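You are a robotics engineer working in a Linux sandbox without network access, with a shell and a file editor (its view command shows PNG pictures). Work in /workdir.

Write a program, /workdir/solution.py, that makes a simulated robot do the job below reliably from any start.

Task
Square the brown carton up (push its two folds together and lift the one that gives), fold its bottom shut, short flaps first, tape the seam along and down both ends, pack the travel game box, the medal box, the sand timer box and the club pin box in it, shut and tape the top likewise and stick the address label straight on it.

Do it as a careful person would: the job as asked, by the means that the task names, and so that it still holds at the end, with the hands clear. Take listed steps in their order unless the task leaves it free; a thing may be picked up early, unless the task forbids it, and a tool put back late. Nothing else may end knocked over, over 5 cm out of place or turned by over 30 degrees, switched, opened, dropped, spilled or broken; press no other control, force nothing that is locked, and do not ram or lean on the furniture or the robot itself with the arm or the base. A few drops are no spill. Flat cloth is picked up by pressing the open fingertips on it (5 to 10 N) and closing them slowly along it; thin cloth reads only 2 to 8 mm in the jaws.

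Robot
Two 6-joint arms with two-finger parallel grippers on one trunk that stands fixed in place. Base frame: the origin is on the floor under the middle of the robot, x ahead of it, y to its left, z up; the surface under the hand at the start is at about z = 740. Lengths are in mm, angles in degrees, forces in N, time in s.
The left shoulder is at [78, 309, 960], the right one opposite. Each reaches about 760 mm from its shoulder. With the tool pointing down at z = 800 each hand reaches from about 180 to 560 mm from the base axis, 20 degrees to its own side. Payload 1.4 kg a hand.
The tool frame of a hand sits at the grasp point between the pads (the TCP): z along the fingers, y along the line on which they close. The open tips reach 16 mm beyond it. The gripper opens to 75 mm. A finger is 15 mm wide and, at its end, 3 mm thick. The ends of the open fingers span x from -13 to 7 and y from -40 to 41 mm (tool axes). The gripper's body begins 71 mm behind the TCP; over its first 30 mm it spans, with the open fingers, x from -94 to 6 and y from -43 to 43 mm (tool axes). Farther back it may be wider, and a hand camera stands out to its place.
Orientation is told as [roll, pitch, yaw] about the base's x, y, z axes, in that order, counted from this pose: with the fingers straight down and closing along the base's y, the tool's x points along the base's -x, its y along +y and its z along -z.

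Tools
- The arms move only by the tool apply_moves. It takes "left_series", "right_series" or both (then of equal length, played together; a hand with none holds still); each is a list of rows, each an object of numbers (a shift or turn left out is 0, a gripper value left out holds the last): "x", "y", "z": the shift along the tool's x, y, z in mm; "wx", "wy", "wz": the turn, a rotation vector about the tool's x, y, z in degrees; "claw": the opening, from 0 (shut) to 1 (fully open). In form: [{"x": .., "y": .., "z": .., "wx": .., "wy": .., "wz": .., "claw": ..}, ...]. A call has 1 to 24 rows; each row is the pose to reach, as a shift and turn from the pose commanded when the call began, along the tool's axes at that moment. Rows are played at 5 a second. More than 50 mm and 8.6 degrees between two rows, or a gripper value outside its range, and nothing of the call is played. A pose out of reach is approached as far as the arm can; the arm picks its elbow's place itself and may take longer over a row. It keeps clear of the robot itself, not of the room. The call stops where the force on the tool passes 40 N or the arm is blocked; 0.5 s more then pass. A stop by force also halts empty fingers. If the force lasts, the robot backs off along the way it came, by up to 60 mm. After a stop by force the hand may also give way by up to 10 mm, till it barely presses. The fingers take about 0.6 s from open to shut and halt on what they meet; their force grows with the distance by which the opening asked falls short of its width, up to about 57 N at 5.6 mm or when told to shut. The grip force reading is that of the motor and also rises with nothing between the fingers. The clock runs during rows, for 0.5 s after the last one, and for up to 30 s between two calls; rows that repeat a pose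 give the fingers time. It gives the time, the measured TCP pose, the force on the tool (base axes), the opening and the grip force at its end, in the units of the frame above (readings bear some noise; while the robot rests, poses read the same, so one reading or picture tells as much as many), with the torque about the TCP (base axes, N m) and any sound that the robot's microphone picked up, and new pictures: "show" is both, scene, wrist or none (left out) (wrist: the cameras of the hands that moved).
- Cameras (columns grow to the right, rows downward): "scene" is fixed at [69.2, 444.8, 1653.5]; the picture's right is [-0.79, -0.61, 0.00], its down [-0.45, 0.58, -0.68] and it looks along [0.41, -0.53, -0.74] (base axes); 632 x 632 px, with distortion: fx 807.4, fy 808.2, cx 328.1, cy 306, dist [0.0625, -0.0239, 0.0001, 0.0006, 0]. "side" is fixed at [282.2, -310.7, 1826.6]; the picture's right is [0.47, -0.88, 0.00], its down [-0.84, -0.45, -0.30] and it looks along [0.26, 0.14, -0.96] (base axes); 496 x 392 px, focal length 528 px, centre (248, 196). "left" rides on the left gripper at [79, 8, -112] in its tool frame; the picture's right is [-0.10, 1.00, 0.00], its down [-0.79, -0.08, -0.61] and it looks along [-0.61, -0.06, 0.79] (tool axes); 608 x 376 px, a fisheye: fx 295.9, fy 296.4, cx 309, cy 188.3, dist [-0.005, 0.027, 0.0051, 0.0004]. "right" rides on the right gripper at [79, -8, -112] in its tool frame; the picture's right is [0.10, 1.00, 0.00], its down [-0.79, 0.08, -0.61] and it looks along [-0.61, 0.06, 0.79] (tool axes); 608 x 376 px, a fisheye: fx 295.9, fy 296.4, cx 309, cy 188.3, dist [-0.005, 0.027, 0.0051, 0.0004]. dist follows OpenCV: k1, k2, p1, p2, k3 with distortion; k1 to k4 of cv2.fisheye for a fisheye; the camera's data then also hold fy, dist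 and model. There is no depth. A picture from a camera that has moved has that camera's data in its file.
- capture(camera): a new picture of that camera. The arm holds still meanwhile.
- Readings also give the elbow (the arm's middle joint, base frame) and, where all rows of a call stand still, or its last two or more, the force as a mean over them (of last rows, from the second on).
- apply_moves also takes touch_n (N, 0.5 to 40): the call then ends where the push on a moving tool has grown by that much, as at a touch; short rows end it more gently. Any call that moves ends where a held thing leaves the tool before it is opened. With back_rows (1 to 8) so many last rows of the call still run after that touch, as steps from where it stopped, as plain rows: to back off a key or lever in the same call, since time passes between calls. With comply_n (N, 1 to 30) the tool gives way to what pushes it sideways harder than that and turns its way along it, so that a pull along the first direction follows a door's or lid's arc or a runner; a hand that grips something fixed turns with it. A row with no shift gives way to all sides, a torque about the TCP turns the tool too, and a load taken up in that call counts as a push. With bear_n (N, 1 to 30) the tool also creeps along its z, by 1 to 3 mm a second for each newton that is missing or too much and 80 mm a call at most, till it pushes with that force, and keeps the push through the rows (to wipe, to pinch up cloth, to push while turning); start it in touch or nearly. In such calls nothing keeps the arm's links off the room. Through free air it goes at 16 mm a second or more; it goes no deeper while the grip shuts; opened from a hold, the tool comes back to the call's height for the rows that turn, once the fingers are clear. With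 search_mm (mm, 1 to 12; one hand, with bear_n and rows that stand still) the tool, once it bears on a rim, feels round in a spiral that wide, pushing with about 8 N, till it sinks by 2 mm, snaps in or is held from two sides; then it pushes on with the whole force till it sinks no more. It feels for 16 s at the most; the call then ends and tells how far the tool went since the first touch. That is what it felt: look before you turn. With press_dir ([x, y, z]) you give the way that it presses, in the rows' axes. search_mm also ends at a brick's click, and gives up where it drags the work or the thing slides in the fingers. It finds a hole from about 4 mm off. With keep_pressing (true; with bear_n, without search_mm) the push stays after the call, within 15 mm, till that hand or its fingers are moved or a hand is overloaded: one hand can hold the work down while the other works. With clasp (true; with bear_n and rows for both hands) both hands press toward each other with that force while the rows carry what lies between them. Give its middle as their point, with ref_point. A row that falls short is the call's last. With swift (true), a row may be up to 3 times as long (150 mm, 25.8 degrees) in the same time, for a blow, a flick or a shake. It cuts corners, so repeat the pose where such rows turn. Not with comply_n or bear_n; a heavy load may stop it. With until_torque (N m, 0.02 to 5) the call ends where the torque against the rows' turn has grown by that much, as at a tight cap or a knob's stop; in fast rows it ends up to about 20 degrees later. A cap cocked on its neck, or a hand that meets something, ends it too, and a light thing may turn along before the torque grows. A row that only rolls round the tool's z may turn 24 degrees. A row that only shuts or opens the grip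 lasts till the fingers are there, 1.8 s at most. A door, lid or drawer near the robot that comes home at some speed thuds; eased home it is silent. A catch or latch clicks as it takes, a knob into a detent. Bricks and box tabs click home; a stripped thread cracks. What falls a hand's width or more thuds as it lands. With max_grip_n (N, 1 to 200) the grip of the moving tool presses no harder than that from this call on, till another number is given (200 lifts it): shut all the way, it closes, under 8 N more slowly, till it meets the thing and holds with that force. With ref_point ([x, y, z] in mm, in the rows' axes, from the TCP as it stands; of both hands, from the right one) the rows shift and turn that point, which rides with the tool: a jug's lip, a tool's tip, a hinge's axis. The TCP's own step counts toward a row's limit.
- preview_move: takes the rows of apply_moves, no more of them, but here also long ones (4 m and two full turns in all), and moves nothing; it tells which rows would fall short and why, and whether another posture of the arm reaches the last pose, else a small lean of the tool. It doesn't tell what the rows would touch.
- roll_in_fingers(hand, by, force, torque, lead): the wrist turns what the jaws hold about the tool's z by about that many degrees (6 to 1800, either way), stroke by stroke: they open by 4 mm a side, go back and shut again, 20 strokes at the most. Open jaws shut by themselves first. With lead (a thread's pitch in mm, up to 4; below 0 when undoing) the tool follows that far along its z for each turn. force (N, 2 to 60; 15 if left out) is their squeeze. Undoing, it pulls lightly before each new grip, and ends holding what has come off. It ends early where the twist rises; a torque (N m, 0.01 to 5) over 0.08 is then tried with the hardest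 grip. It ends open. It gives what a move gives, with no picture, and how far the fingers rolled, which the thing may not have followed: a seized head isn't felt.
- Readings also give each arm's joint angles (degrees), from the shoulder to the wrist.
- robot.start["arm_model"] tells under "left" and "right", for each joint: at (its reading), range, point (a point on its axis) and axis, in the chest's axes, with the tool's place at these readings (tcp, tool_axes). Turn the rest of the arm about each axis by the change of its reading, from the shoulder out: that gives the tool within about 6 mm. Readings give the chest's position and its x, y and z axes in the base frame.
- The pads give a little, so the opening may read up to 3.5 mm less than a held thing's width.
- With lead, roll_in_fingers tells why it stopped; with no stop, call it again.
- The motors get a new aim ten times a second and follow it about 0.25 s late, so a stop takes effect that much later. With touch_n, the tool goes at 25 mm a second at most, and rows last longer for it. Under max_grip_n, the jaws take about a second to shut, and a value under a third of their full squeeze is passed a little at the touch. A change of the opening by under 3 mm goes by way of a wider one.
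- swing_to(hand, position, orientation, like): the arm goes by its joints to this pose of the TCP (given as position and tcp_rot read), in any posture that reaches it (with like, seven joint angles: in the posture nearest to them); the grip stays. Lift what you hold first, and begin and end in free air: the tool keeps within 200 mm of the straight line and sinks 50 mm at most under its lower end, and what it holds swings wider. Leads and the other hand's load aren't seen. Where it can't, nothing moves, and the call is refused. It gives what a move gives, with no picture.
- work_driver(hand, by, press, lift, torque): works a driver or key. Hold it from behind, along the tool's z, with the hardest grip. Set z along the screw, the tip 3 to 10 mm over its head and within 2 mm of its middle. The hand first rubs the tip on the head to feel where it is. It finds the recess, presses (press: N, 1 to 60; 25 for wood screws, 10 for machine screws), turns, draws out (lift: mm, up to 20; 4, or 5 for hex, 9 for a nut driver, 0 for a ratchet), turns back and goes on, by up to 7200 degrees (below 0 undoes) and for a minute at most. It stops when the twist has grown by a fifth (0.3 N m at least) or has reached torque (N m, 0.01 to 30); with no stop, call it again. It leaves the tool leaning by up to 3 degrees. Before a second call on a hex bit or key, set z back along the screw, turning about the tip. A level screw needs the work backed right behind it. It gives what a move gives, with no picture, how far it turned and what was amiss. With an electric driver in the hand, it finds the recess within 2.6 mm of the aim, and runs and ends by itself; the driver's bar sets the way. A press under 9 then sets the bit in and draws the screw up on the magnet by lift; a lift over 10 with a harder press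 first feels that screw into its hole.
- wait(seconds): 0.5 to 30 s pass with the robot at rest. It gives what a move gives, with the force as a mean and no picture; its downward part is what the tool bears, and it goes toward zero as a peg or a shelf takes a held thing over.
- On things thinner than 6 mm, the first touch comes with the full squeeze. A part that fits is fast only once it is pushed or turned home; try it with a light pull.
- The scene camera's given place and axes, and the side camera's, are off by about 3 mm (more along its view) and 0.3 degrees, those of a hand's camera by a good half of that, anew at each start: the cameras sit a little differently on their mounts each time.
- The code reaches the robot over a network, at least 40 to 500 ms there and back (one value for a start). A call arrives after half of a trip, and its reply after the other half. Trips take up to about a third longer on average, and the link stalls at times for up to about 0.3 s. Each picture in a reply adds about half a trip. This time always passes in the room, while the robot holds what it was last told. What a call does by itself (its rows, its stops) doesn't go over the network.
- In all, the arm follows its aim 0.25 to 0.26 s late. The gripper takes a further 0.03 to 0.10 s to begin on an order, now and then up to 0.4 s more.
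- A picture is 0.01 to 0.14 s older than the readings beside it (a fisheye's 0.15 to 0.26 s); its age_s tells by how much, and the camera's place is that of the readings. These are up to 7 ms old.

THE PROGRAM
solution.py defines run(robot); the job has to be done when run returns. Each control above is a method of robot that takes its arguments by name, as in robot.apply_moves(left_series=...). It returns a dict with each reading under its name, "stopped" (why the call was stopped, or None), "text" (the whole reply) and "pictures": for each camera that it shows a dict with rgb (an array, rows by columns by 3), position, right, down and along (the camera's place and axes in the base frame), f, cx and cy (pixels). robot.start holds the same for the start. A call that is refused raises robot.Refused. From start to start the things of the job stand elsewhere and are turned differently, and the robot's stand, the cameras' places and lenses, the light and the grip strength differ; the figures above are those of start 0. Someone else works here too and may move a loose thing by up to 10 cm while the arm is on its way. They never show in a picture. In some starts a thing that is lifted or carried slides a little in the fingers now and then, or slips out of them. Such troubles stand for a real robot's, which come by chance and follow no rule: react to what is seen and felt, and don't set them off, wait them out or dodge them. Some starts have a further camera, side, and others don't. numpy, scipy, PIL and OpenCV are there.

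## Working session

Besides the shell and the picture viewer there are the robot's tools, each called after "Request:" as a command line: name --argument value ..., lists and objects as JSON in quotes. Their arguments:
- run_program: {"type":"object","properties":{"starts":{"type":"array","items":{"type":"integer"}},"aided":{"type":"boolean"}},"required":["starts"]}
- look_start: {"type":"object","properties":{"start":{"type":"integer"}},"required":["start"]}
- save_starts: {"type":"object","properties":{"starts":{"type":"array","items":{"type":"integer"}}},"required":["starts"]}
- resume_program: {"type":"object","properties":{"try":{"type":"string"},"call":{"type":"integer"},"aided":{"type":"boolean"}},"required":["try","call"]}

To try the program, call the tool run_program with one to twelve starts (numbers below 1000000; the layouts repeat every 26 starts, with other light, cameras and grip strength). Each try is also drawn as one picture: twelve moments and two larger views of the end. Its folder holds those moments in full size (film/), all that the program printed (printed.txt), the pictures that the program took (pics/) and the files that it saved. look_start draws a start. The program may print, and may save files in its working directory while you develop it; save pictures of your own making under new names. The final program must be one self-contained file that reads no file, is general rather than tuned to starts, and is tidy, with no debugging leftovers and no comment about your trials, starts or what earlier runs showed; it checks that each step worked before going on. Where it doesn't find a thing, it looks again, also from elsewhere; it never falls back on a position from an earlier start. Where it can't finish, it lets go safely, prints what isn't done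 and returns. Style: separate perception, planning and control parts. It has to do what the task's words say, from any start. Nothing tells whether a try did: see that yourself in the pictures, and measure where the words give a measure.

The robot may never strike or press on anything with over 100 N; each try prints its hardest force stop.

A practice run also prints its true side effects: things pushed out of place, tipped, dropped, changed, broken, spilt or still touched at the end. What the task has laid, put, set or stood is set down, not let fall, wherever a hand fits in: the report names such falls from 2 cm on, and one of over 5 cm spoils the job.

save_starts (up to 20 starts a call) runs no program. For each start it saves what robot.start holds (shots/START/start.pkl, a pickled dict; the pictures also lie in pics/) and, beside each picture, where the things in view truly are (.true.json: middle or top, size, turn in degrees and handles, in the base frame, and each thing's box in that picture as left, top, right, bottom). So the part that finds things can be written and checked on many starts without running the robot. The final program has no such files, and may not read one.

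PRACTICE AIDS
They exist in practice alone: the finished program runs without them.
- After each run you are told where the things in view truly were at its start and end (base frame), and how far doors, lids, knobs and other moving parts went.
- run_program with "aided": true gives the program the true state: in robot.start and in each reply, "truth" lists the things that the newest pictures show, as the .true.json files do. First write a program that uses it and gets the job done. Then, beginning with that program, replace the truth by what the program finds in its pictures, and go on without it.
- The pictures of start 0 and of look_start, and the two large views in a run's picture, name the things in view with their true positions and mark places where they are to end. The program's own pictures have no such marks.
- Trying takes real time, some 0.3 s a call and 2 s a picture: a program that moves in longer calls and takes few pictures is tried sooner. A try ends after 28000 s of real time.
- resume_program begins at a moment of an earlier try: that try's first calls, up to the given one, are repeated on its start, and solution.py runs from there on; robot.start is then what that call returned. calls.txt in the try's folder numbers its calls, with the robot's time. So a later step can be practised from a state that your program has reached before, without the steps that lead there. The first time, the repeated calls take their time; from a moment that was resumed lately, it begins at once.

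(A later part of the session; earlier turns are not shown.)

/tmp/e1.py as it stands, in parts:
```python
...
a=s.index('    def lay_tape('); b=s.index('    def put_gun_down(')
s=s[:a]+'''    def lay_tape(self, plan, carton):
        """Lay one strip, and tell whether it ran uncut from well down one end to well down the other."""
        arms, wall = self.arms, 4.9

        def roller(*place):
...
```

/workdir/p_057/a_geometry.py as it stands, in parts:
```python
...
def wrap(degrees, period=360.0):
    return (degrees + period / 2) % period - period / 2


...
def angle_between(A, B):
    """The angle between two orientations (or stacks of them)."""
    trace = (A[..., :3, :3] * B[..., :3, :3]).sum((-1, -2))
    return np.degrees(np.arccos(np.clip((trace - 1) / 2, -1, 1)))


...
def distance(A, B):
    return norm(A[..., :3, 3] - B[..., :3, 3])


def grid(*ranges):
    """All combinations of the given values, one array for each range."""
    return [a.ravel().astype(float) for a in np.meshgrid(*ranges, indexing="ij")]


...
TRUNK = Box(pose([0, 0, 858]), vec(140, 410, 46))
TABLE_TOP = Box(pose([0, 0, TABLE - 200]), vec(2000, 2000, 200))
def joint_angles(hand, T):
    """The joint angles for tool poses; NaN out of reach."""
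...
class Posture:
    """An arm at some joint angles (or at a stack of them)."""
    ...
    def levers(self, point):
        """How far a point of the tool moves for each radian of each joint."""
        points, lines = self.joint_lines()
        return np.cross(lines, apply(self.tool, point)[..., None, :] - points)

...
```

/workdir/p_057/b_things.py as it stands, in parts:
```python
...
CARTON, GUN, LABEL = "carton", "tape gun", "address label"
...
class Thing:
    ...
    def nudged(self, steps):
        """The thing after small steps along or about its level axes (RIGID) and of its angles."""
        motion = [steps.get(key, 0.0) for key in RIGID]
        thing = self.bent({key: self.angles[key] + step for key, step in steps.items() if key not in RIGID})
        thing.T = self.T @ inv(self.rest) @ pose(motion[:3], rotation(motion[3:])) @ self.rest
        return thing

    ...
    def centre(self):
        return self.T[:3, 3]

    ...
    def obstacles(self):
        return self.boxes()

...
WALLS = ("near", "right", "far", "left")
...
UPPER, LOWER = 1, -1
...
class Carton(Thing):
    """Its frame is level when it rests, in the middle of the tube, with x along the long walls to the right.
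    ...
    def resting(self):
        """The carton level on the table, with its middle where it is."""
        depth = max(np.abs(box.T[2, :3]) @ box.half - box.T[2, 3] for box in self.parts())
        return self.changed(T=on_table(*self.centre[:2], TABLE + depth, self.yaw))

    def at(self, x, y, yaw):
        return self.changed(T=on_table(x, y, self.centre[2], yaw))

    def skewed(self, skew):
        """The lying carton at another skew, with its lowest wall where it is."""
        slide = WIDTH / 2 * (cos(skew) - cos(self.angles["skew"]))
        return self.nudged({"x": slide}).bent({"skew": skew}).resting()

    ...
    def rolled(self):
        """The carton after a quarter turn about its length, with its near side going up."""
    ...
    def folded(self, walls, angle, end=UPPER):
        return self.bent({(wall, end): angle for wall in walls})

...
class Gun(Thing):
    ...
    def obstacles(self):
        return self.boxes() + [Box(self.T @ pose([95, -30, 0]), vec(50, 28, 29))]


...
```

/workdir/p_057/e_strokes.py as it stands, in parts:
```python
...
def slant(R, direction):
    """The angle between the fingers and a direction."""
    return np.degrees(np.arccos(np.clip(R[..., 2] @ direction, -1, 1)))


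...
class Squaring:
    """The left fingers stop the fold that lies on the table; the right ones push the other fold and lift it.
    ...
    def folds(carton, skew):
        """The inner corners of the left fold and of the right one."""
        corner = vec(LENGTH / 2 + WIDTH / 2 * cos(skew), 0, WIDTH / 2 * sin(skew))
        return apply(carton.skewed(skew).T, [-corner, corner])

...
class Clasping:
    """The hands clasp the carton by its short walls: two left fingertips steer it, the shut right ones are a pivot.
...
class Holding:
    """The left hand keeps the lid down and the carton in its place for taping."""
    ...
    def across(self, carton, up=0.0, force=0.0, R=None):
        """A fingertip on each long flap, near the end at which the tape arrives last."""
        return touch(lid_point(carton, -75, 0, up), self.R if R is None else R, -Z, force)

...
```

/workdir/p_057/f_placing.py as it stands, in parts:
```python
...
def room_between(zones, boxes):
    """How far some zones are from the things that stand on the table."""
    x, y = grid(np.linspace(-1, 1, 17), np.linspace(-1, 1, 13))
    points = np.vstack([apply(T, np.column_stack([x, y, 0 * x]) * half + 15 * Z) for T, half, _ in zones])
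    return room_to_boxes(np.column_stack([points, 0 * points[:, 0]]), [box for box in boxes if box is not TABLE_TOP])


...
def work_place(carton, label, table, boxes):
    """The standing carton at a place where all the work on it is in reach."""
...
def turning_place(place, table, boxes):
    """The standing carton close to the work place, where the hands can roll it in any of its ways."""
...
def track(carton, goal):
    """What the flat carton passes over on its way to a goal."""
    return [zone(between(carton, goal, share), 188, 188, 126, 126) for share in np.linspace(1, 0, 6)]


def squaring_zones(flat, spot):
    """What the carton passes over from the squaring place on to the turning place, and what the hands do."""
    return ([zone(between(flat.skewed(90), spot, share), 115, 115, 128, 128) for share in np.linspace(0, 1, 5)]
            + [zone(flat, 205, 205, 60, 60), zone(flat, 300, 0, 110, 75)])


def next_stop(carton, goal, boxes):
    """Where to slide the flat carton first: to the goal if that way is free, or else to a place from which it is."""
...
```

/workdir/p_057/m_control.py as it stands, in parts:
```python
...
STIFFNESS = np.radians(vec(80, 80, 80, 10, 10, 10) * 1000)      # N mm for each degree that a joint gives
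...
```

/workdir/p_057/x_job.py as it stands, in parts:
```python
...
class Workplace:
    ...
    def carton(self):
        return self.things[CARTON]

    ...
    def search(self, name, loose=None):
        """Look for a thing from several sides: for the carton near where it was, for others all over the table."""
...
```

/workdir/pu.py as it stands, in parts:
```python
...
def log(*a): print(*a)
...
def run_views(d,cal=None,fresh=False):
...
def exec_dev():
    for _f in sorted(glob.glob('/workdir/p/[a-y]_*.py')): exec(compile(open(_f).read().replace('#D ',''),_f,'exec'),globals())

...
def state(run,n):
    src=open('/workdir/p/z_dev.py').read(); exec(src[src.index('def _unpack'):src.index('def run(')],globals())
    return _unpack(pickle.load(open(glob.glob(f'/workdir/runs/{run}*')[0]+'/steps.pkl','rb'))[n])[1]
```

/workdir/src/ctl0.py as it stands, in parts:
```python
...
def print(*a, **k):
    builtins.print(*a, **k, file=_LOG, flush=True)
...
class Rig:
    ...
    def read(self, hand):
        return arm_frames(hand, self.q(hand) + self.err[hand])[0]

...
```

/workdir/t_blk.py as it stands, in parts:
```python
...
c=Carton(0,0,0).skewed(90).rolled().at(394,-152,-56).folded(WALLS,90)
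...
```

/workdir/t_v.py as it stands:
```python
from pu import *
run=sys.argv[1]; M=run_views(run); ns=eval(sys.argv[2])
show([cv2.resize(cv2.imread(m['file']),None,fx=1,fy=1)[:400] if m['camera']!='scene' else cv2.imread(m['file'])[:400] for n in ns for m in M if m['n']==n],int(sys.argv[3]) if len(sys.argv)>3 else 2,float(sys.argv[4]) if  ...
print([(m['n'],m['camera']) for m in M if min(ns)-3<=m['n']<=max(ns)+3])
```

View /workdir/view/a.jpg

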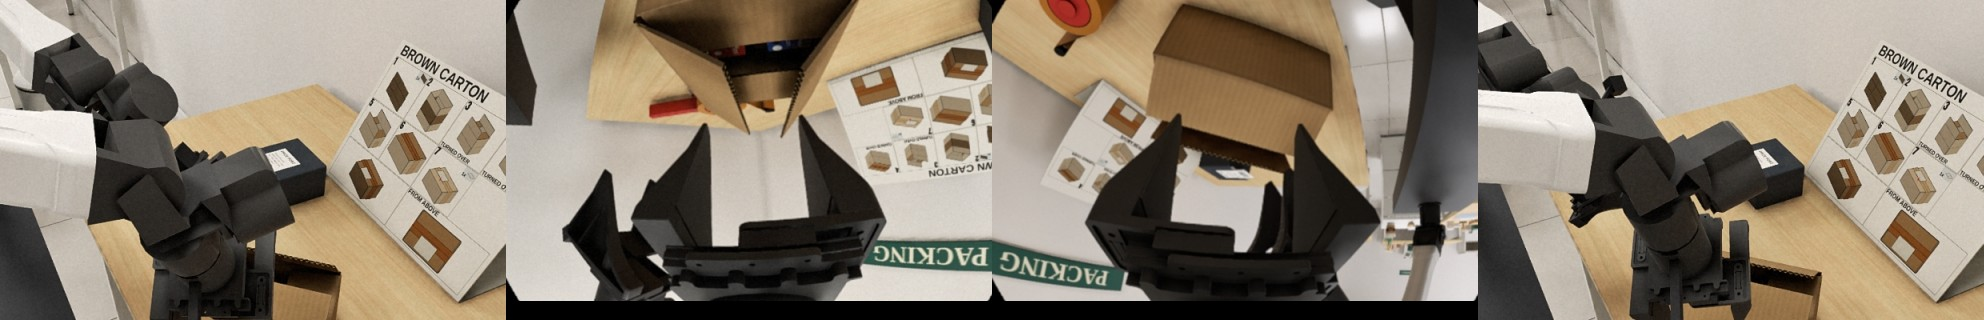

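```bash
cd /workdir; cat > t_blk2.py <<'EOF'
from pu import *
import re
for run in sorted(glob.glob('runs/05[5-7]_start*')):
    run=run[5:]; L=open(f'runs/{run}/log.txt').read().split('\n')
    for i,l in enumerate(L):
        if ' hold ' in l and 'TROUBLE' not in l or 'blocked' in l and 'TROUBLE' in l:
            k=[x for x in L[:i] if 'learnt' in x and ('865' in x or '794' in x)][-1]
            m=re.search(r'learnt \[(.*?)\] (\S+)',k); c=[float(x) for x in m.group(1).split()]
            car=Carton(0,0,0).skewed(90).rolled().folded(WALLS,90)
            if c[2]<800: car=car.folded(WALLS,90,LOWER)
            car=car.resting().at(c[0],c[1],float(m.group(2)))
            p=Holding(car,[TRUNK,TABLE_TOP]); a=p.across(car,0,11.5); q=joint_angles('left',a.T); P=Posture('left',q)
            dq=P.levers(a.point)@a.force/STIFFNESS; T=Posture('left',q+dq).tool
            print(run,l[:6],'BLOCKED' if 'blocked' in l else 'ok',c,round(slant(p.R,-Z)),dq,round(distance(T,a.T)),round(angle_between(T,a.T)),q.round())
EOF
OMP_NUM_THREADS=1 timeout 500 python3 t_blk2.py; cat t_blk.py | head -30
```

```text
055_start27 [275]  ok [409.6, -201.9, 865.5] 45 [ 0.   4.3  3.2  9.7 -0.2 -0. ] 94 17 [56. 28. 89. 18. 91.  1.]
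055_start27 [732]  ok [403.3, -199.6, 794.0] 45 [0.  4.2 3.  9.8 0.1 0. ] 96 17 [ 55.  32. 100.   3.  90.  -0.]
055_start28 [325]  ok [407.9, -200.7, 865.5] 45 [0.  4.2 3.2 9.8 0.  0. ] 94 17 [55. 27. 90. 18. 90. -0.]
055_start32 [309]  ok [414.3, -200.2, 865.5] 45 [ 0.   4.3  3.2  9.8  0.1 -0. ] 94 17 [54. 28. 89. 18. 89. -1.]
055_start32 [343]  ok [418.3, -205.2, 865.5] 45 [0.  4.3 3.2 9.7 0.1 0. ] 95 17 [54. 30. 87. 19. 89. -1.]
055_start42 [292]  ok [401.5, -204.3, 865.5] 45 [ 0.   4.2  3.2  9.7 -0.2  0. ] 94 17 [57. 27. 90. 18. 92.  2.]
055_start42 [779]  ok [398.3, -205.8, 794.0] 45 [ 0.   4.2  3.1  9.7 -0.3  0. ] 96 17 [57. 33. 99.  3. 92.  2.]
056_start62 [538]  ok [404.1, -226.5, 865.5] 45 [ 0.   4.4  3.2  9.6 -0.8 -0. ] 95 17 [60. 32. 82. 21. 97.  8.]
056_start62 [1017] ok [404.4, -214.7, 794.0] 45 [ 0.   4.3  3.1  9.7 -0.6  0. ] 97 17 [58. 35. 95.  5. 96.  6.]
056_start70 [381]  ok [397.8, -225.1, 865.5] 45 [ 0.   4.4  3.2  9.6 -0.8 -0. ] 95 17 [60. 31. 84. 20. 97.  7.]
056_start70 [411]  ok [398.4, -228.6, 865.5] 45 [ 0.   4.4  3.2  9.6 -0.8  0. ] 95 17 [60. 32. 83. 21. 98.  8.]
056_start70 [495]  ok [401.4, -229.4, 865.5] 45 [ 0.   4.4  3.2  9.6 -0.9 -0. ] 95 17 [60. 33. 82. 21. 98.  8.]
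056_start70 [1049] ok [415.5, -221.0, 794.0] 45 [ 0.   4.4  3.1  9.6 -0.7  0. ] 99 17 [58. 37. 91.  7. 96.  7.]
056_start75 [367]  ok [403.3, -219.1, 865.5] 45 [ 0.   4.3  3.2  9.7 -0.6  0. ] 95 17 [59. 31. 85. 20. 96.  6.]
056_start75 [876]  ok [413.2, -223.7, 794.0] 45 [ 0.   4.4  3.1  9.6 -0.9  0. ] 98 17 [59. 38. 90.  8. 98.  9.]
056_start75 [960]  ok [412.6, -223.5, 794.0] 45 [ 0.   4.4  3.1  9.6 -0.9  0. ] 98 17 [59. 38. 90.  7. 98.  9.]
057_start78 [479]  ok [434.8, -220.8, 865.5] 45 [ 0.   4.5  3.3  9.6 -0.8  0. ] 97 17 [57. 35. 78. 22. 97.  7.]
057_start78 [559]  ok [435.0, -223.2, 865.5] 45 [ 0.   4.5  3.3  9.6 -0.8  0. ] 97 17 [57. 36. 77. 23. 97.  7.]
057_start78 [585]  ok [441.7, -233.2, 865.5] 45 [ 0.   4.6  3.3  9.6 -0.9  0. ] 98 18 [57. 39. 72. 25. 98.  8.]
057_start78 [624]  ok [438.5, -223.8, 865.5] 45 [ 0.   4.5  3.3  9.7 -0.6 -0. ] 98 18 [56. 36. 76. 23. 95.  5.]
057_start78 [650]  ok [443.5, -233.2, 865.5] 45 [ 0.   4.6  3.3  9.7 -0.7  0. ] 99 18 [57. 39. 72. 25. 96.  6.]
057_start84 [358]  ok [405.8, -222.0, 865.5] 45 [ 0.   4.4  3.2  9.7 -0.7  0. ] 95 17 [59. 31. 84. 20. 96.  6.]
057_start86 [282]  ok [395.8, -226.8, 865.5] 45 [ 0.   4.4  3.2  9.6 -0.7  0. ] 95 17 [60. 31. 84. 20. 97.  7.]
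057_start86 [767]  BLOCKED [398.1, -212.2, 794.0] 45 [ 0.   4.3  3.1  9.6 -0.9 -0. ] 96 17 [60. 34. 96.  5. 98.  8.]
057_start86 [791]  BLOCKED [401.2, -216.1, 794.0] 45 [ 0.   4.3  3.1  9.6 -0.9  0. ] 97 17 [60. 35. 95.  6. 98.  8.]
057_start86 [816]  ok [402.0, -216.4, 794.0] 45 [ 0.   4.3  3.1  9.6 -1.   0. ] 97 17 [60. 35. 94.  6. 99.  9.]
from pu import *
def cq(hand,aim,w=0,cen=0*X):
    q=joint_angles(hand,aim.T); P=Posture(hand,q); return q+(P.levers(aim.point)@aim.force+P.levers(cen)[:,2]*w)/STIFFNESS
B=[TRUNK,TABLE_TOP]
cen=apply(inv(TAPING_GRASP),Gun.MASS_CENTRE)
bare=hand_balls('right',22); shape=np.vstack([bare,placed(inv(TAPING_GRASP),Gun.BALLS)])
beside = [(20, 12, 0), (100, 12, 0), (100, 12, 30), (100, 12, 52), (132, 12, 52), (126, -60, 52), (130, -60, 35)]
c=Carton(0,0,0).skewed(90).rolled().at(394,-152,-56).folded(WALLS,90)
h=Holding(c,B)
gun_arm = whole_arm("right", joint_angles("right", np.array([roller_aim(c,TAPING_GRASP,*place).T for place in beside])), shape)
h.plan_aside(c,B,np.vstack(gun_arm))
for F in (0,15):
  L=whole_arm('left',cq('left',h.aside(c,0,F)),hand_balls('left',0))
  print(F,[int(room_to_balls(whole_arm('right',cq('right',roller_aim(c,TAPING_GRASP,100,12,l,(0,-4)),4.2,cen),bare),L)) for l in (30,40,44,48,52)])
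# best room by place
R=ORIENTATIONS[(slant(ORIENTATIONS, -Z) > 25) & (slant(ORIENTATIONS, -Z) < 86)]
for up in (0,1):
 for x,y,yaw in ((410,-170,-57),(410,-200,-57),(390,-200,-57),(410,-230,-57),(410,-170,-50),(410,-170,-62),(440,-170,-57),(440,-210,-57)):
  c=Carton(0,0,0).skewed(90).rolled().at(x,y,yaw).folded(WALLS,90)
  if up: c=c.folded(WALLS,90,LOWER).resting()
  places=[(20,12,0,(1,-6)),(100,12,0,(1,-6)),(103,17,26),(110,17,50),(132,12,50),(126,-15,50,(-5,0)),(126,-60,50,(-5,0)),(126,-60,35,(-5,0)),(170,-55,35),(170,50,35)]
  A=[roller_aim(c,TAPING_GRASP,*p) for p in places]
  mr=joint_margin(joint_angles('right',np.array([a.T for a in A]))).round()
  keep=lambda b:b[b[:,3]>0]; Gc=np.vstack([whole_arm('right',cq('right',a,4.2,cen),bare) for a in A[2:]]); Ga=np.vstack([whole_arm('right',joint_angles('right',a.T),shape) for a in A])
  out=[]; Gc=keep(Gc); Ga=keep(Ga)
  for along in (-60,-20,20,60):
    aim=touch(lid_point(c,along,56),R,-Z,12.); q=joint_angles('left',aim.T); ok=joint_margin(q)>6
    q=q[ok]; P=Posture('left',q); pts=aim.point[ok]
    lev=np.array([Posture('left',qq).levers(p) for qq,p in zip(q,pts)]); qc=q+lev@(-12*Z)/STIFFNESS
    if not len(q): out.append('-'); continue
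```

```bash
cd /workdir; cat > t_sq.py <<'EOF'
from pu import *
exec_dev()
S=state('057_start99',26); th=S['things']; table=S['table']; carton=th[CARTON]
print(table.edge, {k:(t.centre,round(t.yaw)) for k,t in th.items()})
fixed=[TRUNK,TABLE_TOP]+table.walls+[b for k,t in th.items() if k in (GUN,LABEL) for b in t.obstacles()]
place=work_place(carton,th[LABEL],table,fixed); spot=turning_place(place,table,fixed)
print(place.centre,place.yaw,spot.centre,spot.yaw)
boxes=fixed
dx, dy, yaw = grid(range(-140, 61, 20), range(-120, 161, 20), (carton.yaw, -100, -94, -88, -82))
effort = np.hypot(dx, dy) + 2 * np.abs(wrap(yaw - carton.yaw))
from collections import Counter
C=Counter()
for i in np.argsort(effort):
    flat = carton.at(carton.centre[0] + dx[i], carton.centre[1] + dy[i], yaw[i])
    if not -104 < flat.yaw < -72 or Squaring.folds(flat, 2)[:, 0].min() < table.edge + 70: C['edge']+=1; continue
    if room_between(squaring_zones(flat, spot)[:-1] + track(flat, flat)[:int(effort[i] > 0)], boxes) < 4: C['room']+=1; continue
    r=[]
    for f in (lambda: Clasping(flat.skewed(90), spot, boxes).cost, lambda: Squaring(flat, boxes).cost, lambda: Clasping(flat.skewed(90).nudged({"x": 8, "rz": 4}), spot, boxes).cost, lambda: next_stop(carton,flat,boxes).centre[0]):
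        try: r.append(round(f()))
        except Trouble as e: r.append(str(e)[4:9])
    C['n']+=1
    if C['n']<40: print(flat.centre[:2].round(),round(flat.yaw),r)
    else: break
print(C)
EOF
OMP_NUM_THREADS=1 timeout 500 python3 t_sq.py; grep -n "^def room_to_boxes" -A14 p/a_geometry.py; grep -n "class Table" -A16 p/b_things.py;  grep -n "class Label" -A24 p/b_things.py
```

```text
255.0 {'carton': (array([ 428.3, -307.3,  746.1]), -83), 'tape gun': (array([ 508.8, -601. ,  769. ]), 8), 'address label': (array([568.9, -58.4, 814.9]), -21), 'travel game box': (array([455.6,  83.7, 757. ]), 106), 'medal box': (array([388.8, -53.7, 753. ]), 110), 'sand timer box': (array([334.2,  72.2, 757. ]), 144), 'club pin box': (array([307.9, -45.1, 752. ]), 98)}
[ 405.  -220.   865.5] -50.0 [ 390.  -160.   865.5] -90.0
Counter({'room': 570, 'edge': 255})
143:def room_to_boxes(balls, boxes, far=80.0):
144-    """For each set of balls, its least distance to the boxes, up to far."""
145-    room = np.full(balls.shape[:-2], far)
146-    centres, radii = balls[..., :3].astype(np.float32), balls[..., 3].astype(np.float32)
147-    flat = centres.reshape(-1, 3)
148-    low, high = flat.min(0) - far - radii.max(), flat.max(0) + far + radii.max()
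149-    for T, half, _ in boxes:
150-        extent = np.abs(T[:3, :3]) @ half
151-        if np.any(T[:3, 3] - extent > high) or np.any(T[:3, 3] + extent < low):
152-            continue
153-        R = T[:3, :3].astype(np.float32)
154-        a, b, c = np.abs(R.T @ flat.T - np.float32(T[:3, 3] @ R)[:, None]) - np.float32(half)[:, None]
155-        outside = np.sqrt(np.maximum(a, 0) ** 2 + np.maximum(b, 0) ** 2 + np.maximum(c, 0) ** 2)
156-        signed = outside + np.minimum(np.maximum(np.maximum(a, b), c), 0)
157-        room = np.minimum(room, (signed.reshape(radii.shape) - radii).min(-1))
242:class Table(namedtuple("Table", "edge bare walls")):
243-    """The x of the front edge, a map of the top (true where nothing unknown is), and boxes round what stands there."""
244-
245-    def holds(self, points):
246-        """Whether the table is bare under each set of points."""
247-        i = np.clip((points[..., 0] - MAP_X[0]) / CELL, 0, len(MAP_X) - 1).astype(int)
248-        j = np.clip((points[..., 1] - MAP_Y[0]) / CELL, 0, len(MAP_Y) - 1).astype(int)
249-        return (self.bare[i, j] & (points[..., 0] > self.edge)).all(-1)
250-
251-
219:class Label(Thing):
220-    """The address label; x runs along its length, away from its free end."""
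221-
222-    HALF, HEIGHT = vec(48, 32, 0.2), 75.0
223-
224-    def spread(self, loose=()):
225-        return {**super().spread(), "z": 1.5}
226-
227-    def parts(self):
228-        return [Box(pose(), self.HALF)]
229-
230-    def feeder(self):
231-        """The feeder that the label lies on."""
232-        return Box(self.T @ pose([33, 0, -self.HEIGHT / 2 - 0.5]), vec(61, 60, self.HEIGHT / 2))
233-
234-    def obstacles(self):
235-        return [self.feeder(), Box(self.T @ pose(-3 * Z), self.HALF + 3)]
236-
237-
238-CELL = 5.0
239-MAP_X, MAP_Y = np.arange(150, 900, CELL), np.arange(-850, 500, CELL)
240-
241-
242-class Table(namedtuple("Table", "edge bare walls")):
243-    """The x of the front edge, a map of the top (true where nothing unknown is), and boxes round what stands there."""
```

```bash
cd /workdir; python3 t_v.py 057_start99 '[3,4]' 2 1; python3 -c "
from pu import *
print([(m['n'],m['camera']) for m in run_views('057_start99')[:5]])"
```

```text
[(3, 'scene'), (4, 'side'), (5, 'left'), (6, 'right')]
[(3, 'scene'), (4, 'side'), (5, 'left'), (6, 'right'), (9, 'left')]
```

View /workdir/view/a.jpg

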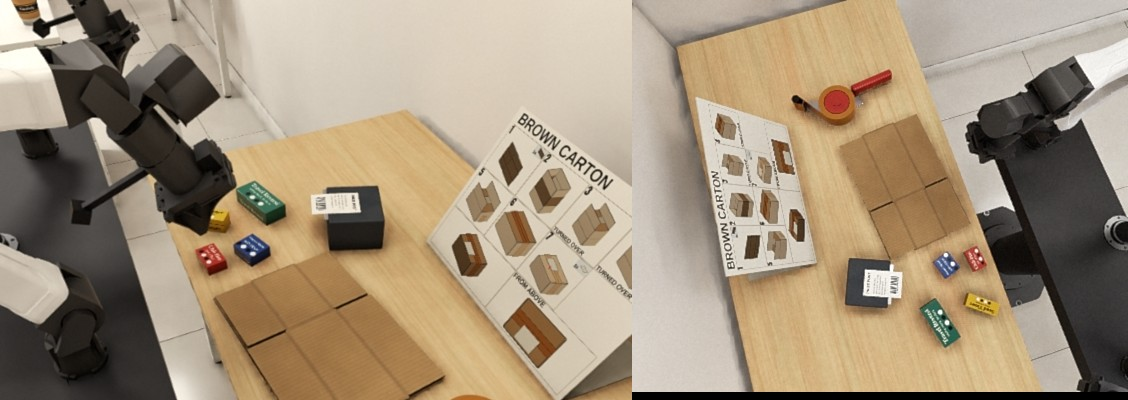

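```bash
cd /workdir; wc -l p/*.py; cat b.sh; cat D.sh; ls
```

```text
   298 p/a_geometry.py
   251 p/b_things.py
   637 p/c_perception.py
    69 p/d_planning.py
   382 p/e_strokes.py
   327 p/f_placing.py
   218 p/m_control.py
   254 p/x_job.py
   504 p/y_steps.py
    78 p/z_dev.py
  3018 total
#!/bin/bash
# b.sh ; env STOP (last step), STEPS (count), V, R (retry), P (patch file)
cd /workdir
{ cat p/[a-y]_*.py | sed 's/^\( *\)#D /\1/'; echo "STOP, STEPS, VERBOSE, RETRY = ${STOP:-None}, ${STEPS:-None}, ${V:-1}, ${R:-1}"; cat p/z_dev.py; [ -n "$P" ] && cat $P; } > solution.py
python3 -c "import ast;ast.parse(open('/workdir/solution.py').read())" && echo built
#!/bin/bash
# D.sh 'list': dry runs on two cores
cd /workdir; export OMP_NUM_THREADS=1
timeout 560 python3 dry.py "list(${1:-range(26)})[0::2]" > d0.txt 2>&1 &
timeout 560 python3 dry.py "list(${1:-range(26)})[1::2]" > d1.txt 2>&1; wait
sort -n d0.txt d1.txt | sed 's/  */ /g; s/<lambda>>//; s/cheapest>//g; s/Trouble//; s/(405,-205, -52)//' | cut -c1-${W:-260}
D.out
D.sh
L.sh
b.sh
ba.py
c.py
cache44.pkl
cal_corr.pkl
cal_study.pkl
d0.txt
d1.txt
dry.log
dry.py
ed.py
ed1.py
ed2.py
ed3.py
exp
f.sh
fit0.py
fit1.py
kin0.py
l.sh
layouts.pkl
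mk.sh
mont.py
o0.txt
o1.txt
p
p_055
p_056
p_057
pics
pu.py
runs
shots
solution.py
src
start0
sub.py
t1.py
t10.py
t11.py
t12.py
t13.py
t14.py
t15.py
t16.py
t2.py
t21.py
t3.py
t4.py
t5.py
t6.py
t7.py
t8.py
t9.py
t_b.py
t_blk.py
t_blk2.py
t_c1.py
t_cal.py
t_cal2.py
t_cal3.py
t_cal4.py
t_cal5.py
t_cl.py
t_f.py
t_far.py
t_far2.py
t_g.py
t_h.py
t_h2.py
t_lab.py
t_lay.py
t_lay2.py
t_map.py
t_p1.py
t_p2.py
t_p3.py
t_pk.py
t_plan.py
t_s.py
t_s2.py
t_s3.py
t_s4.py
t_sq.py
t_st.py
t_v.py
t_w.py
util.py
v.py
view
zones24.pkl
zones5.pkl
zones7.pkl
zones8.pkl
zones9.pkl
```

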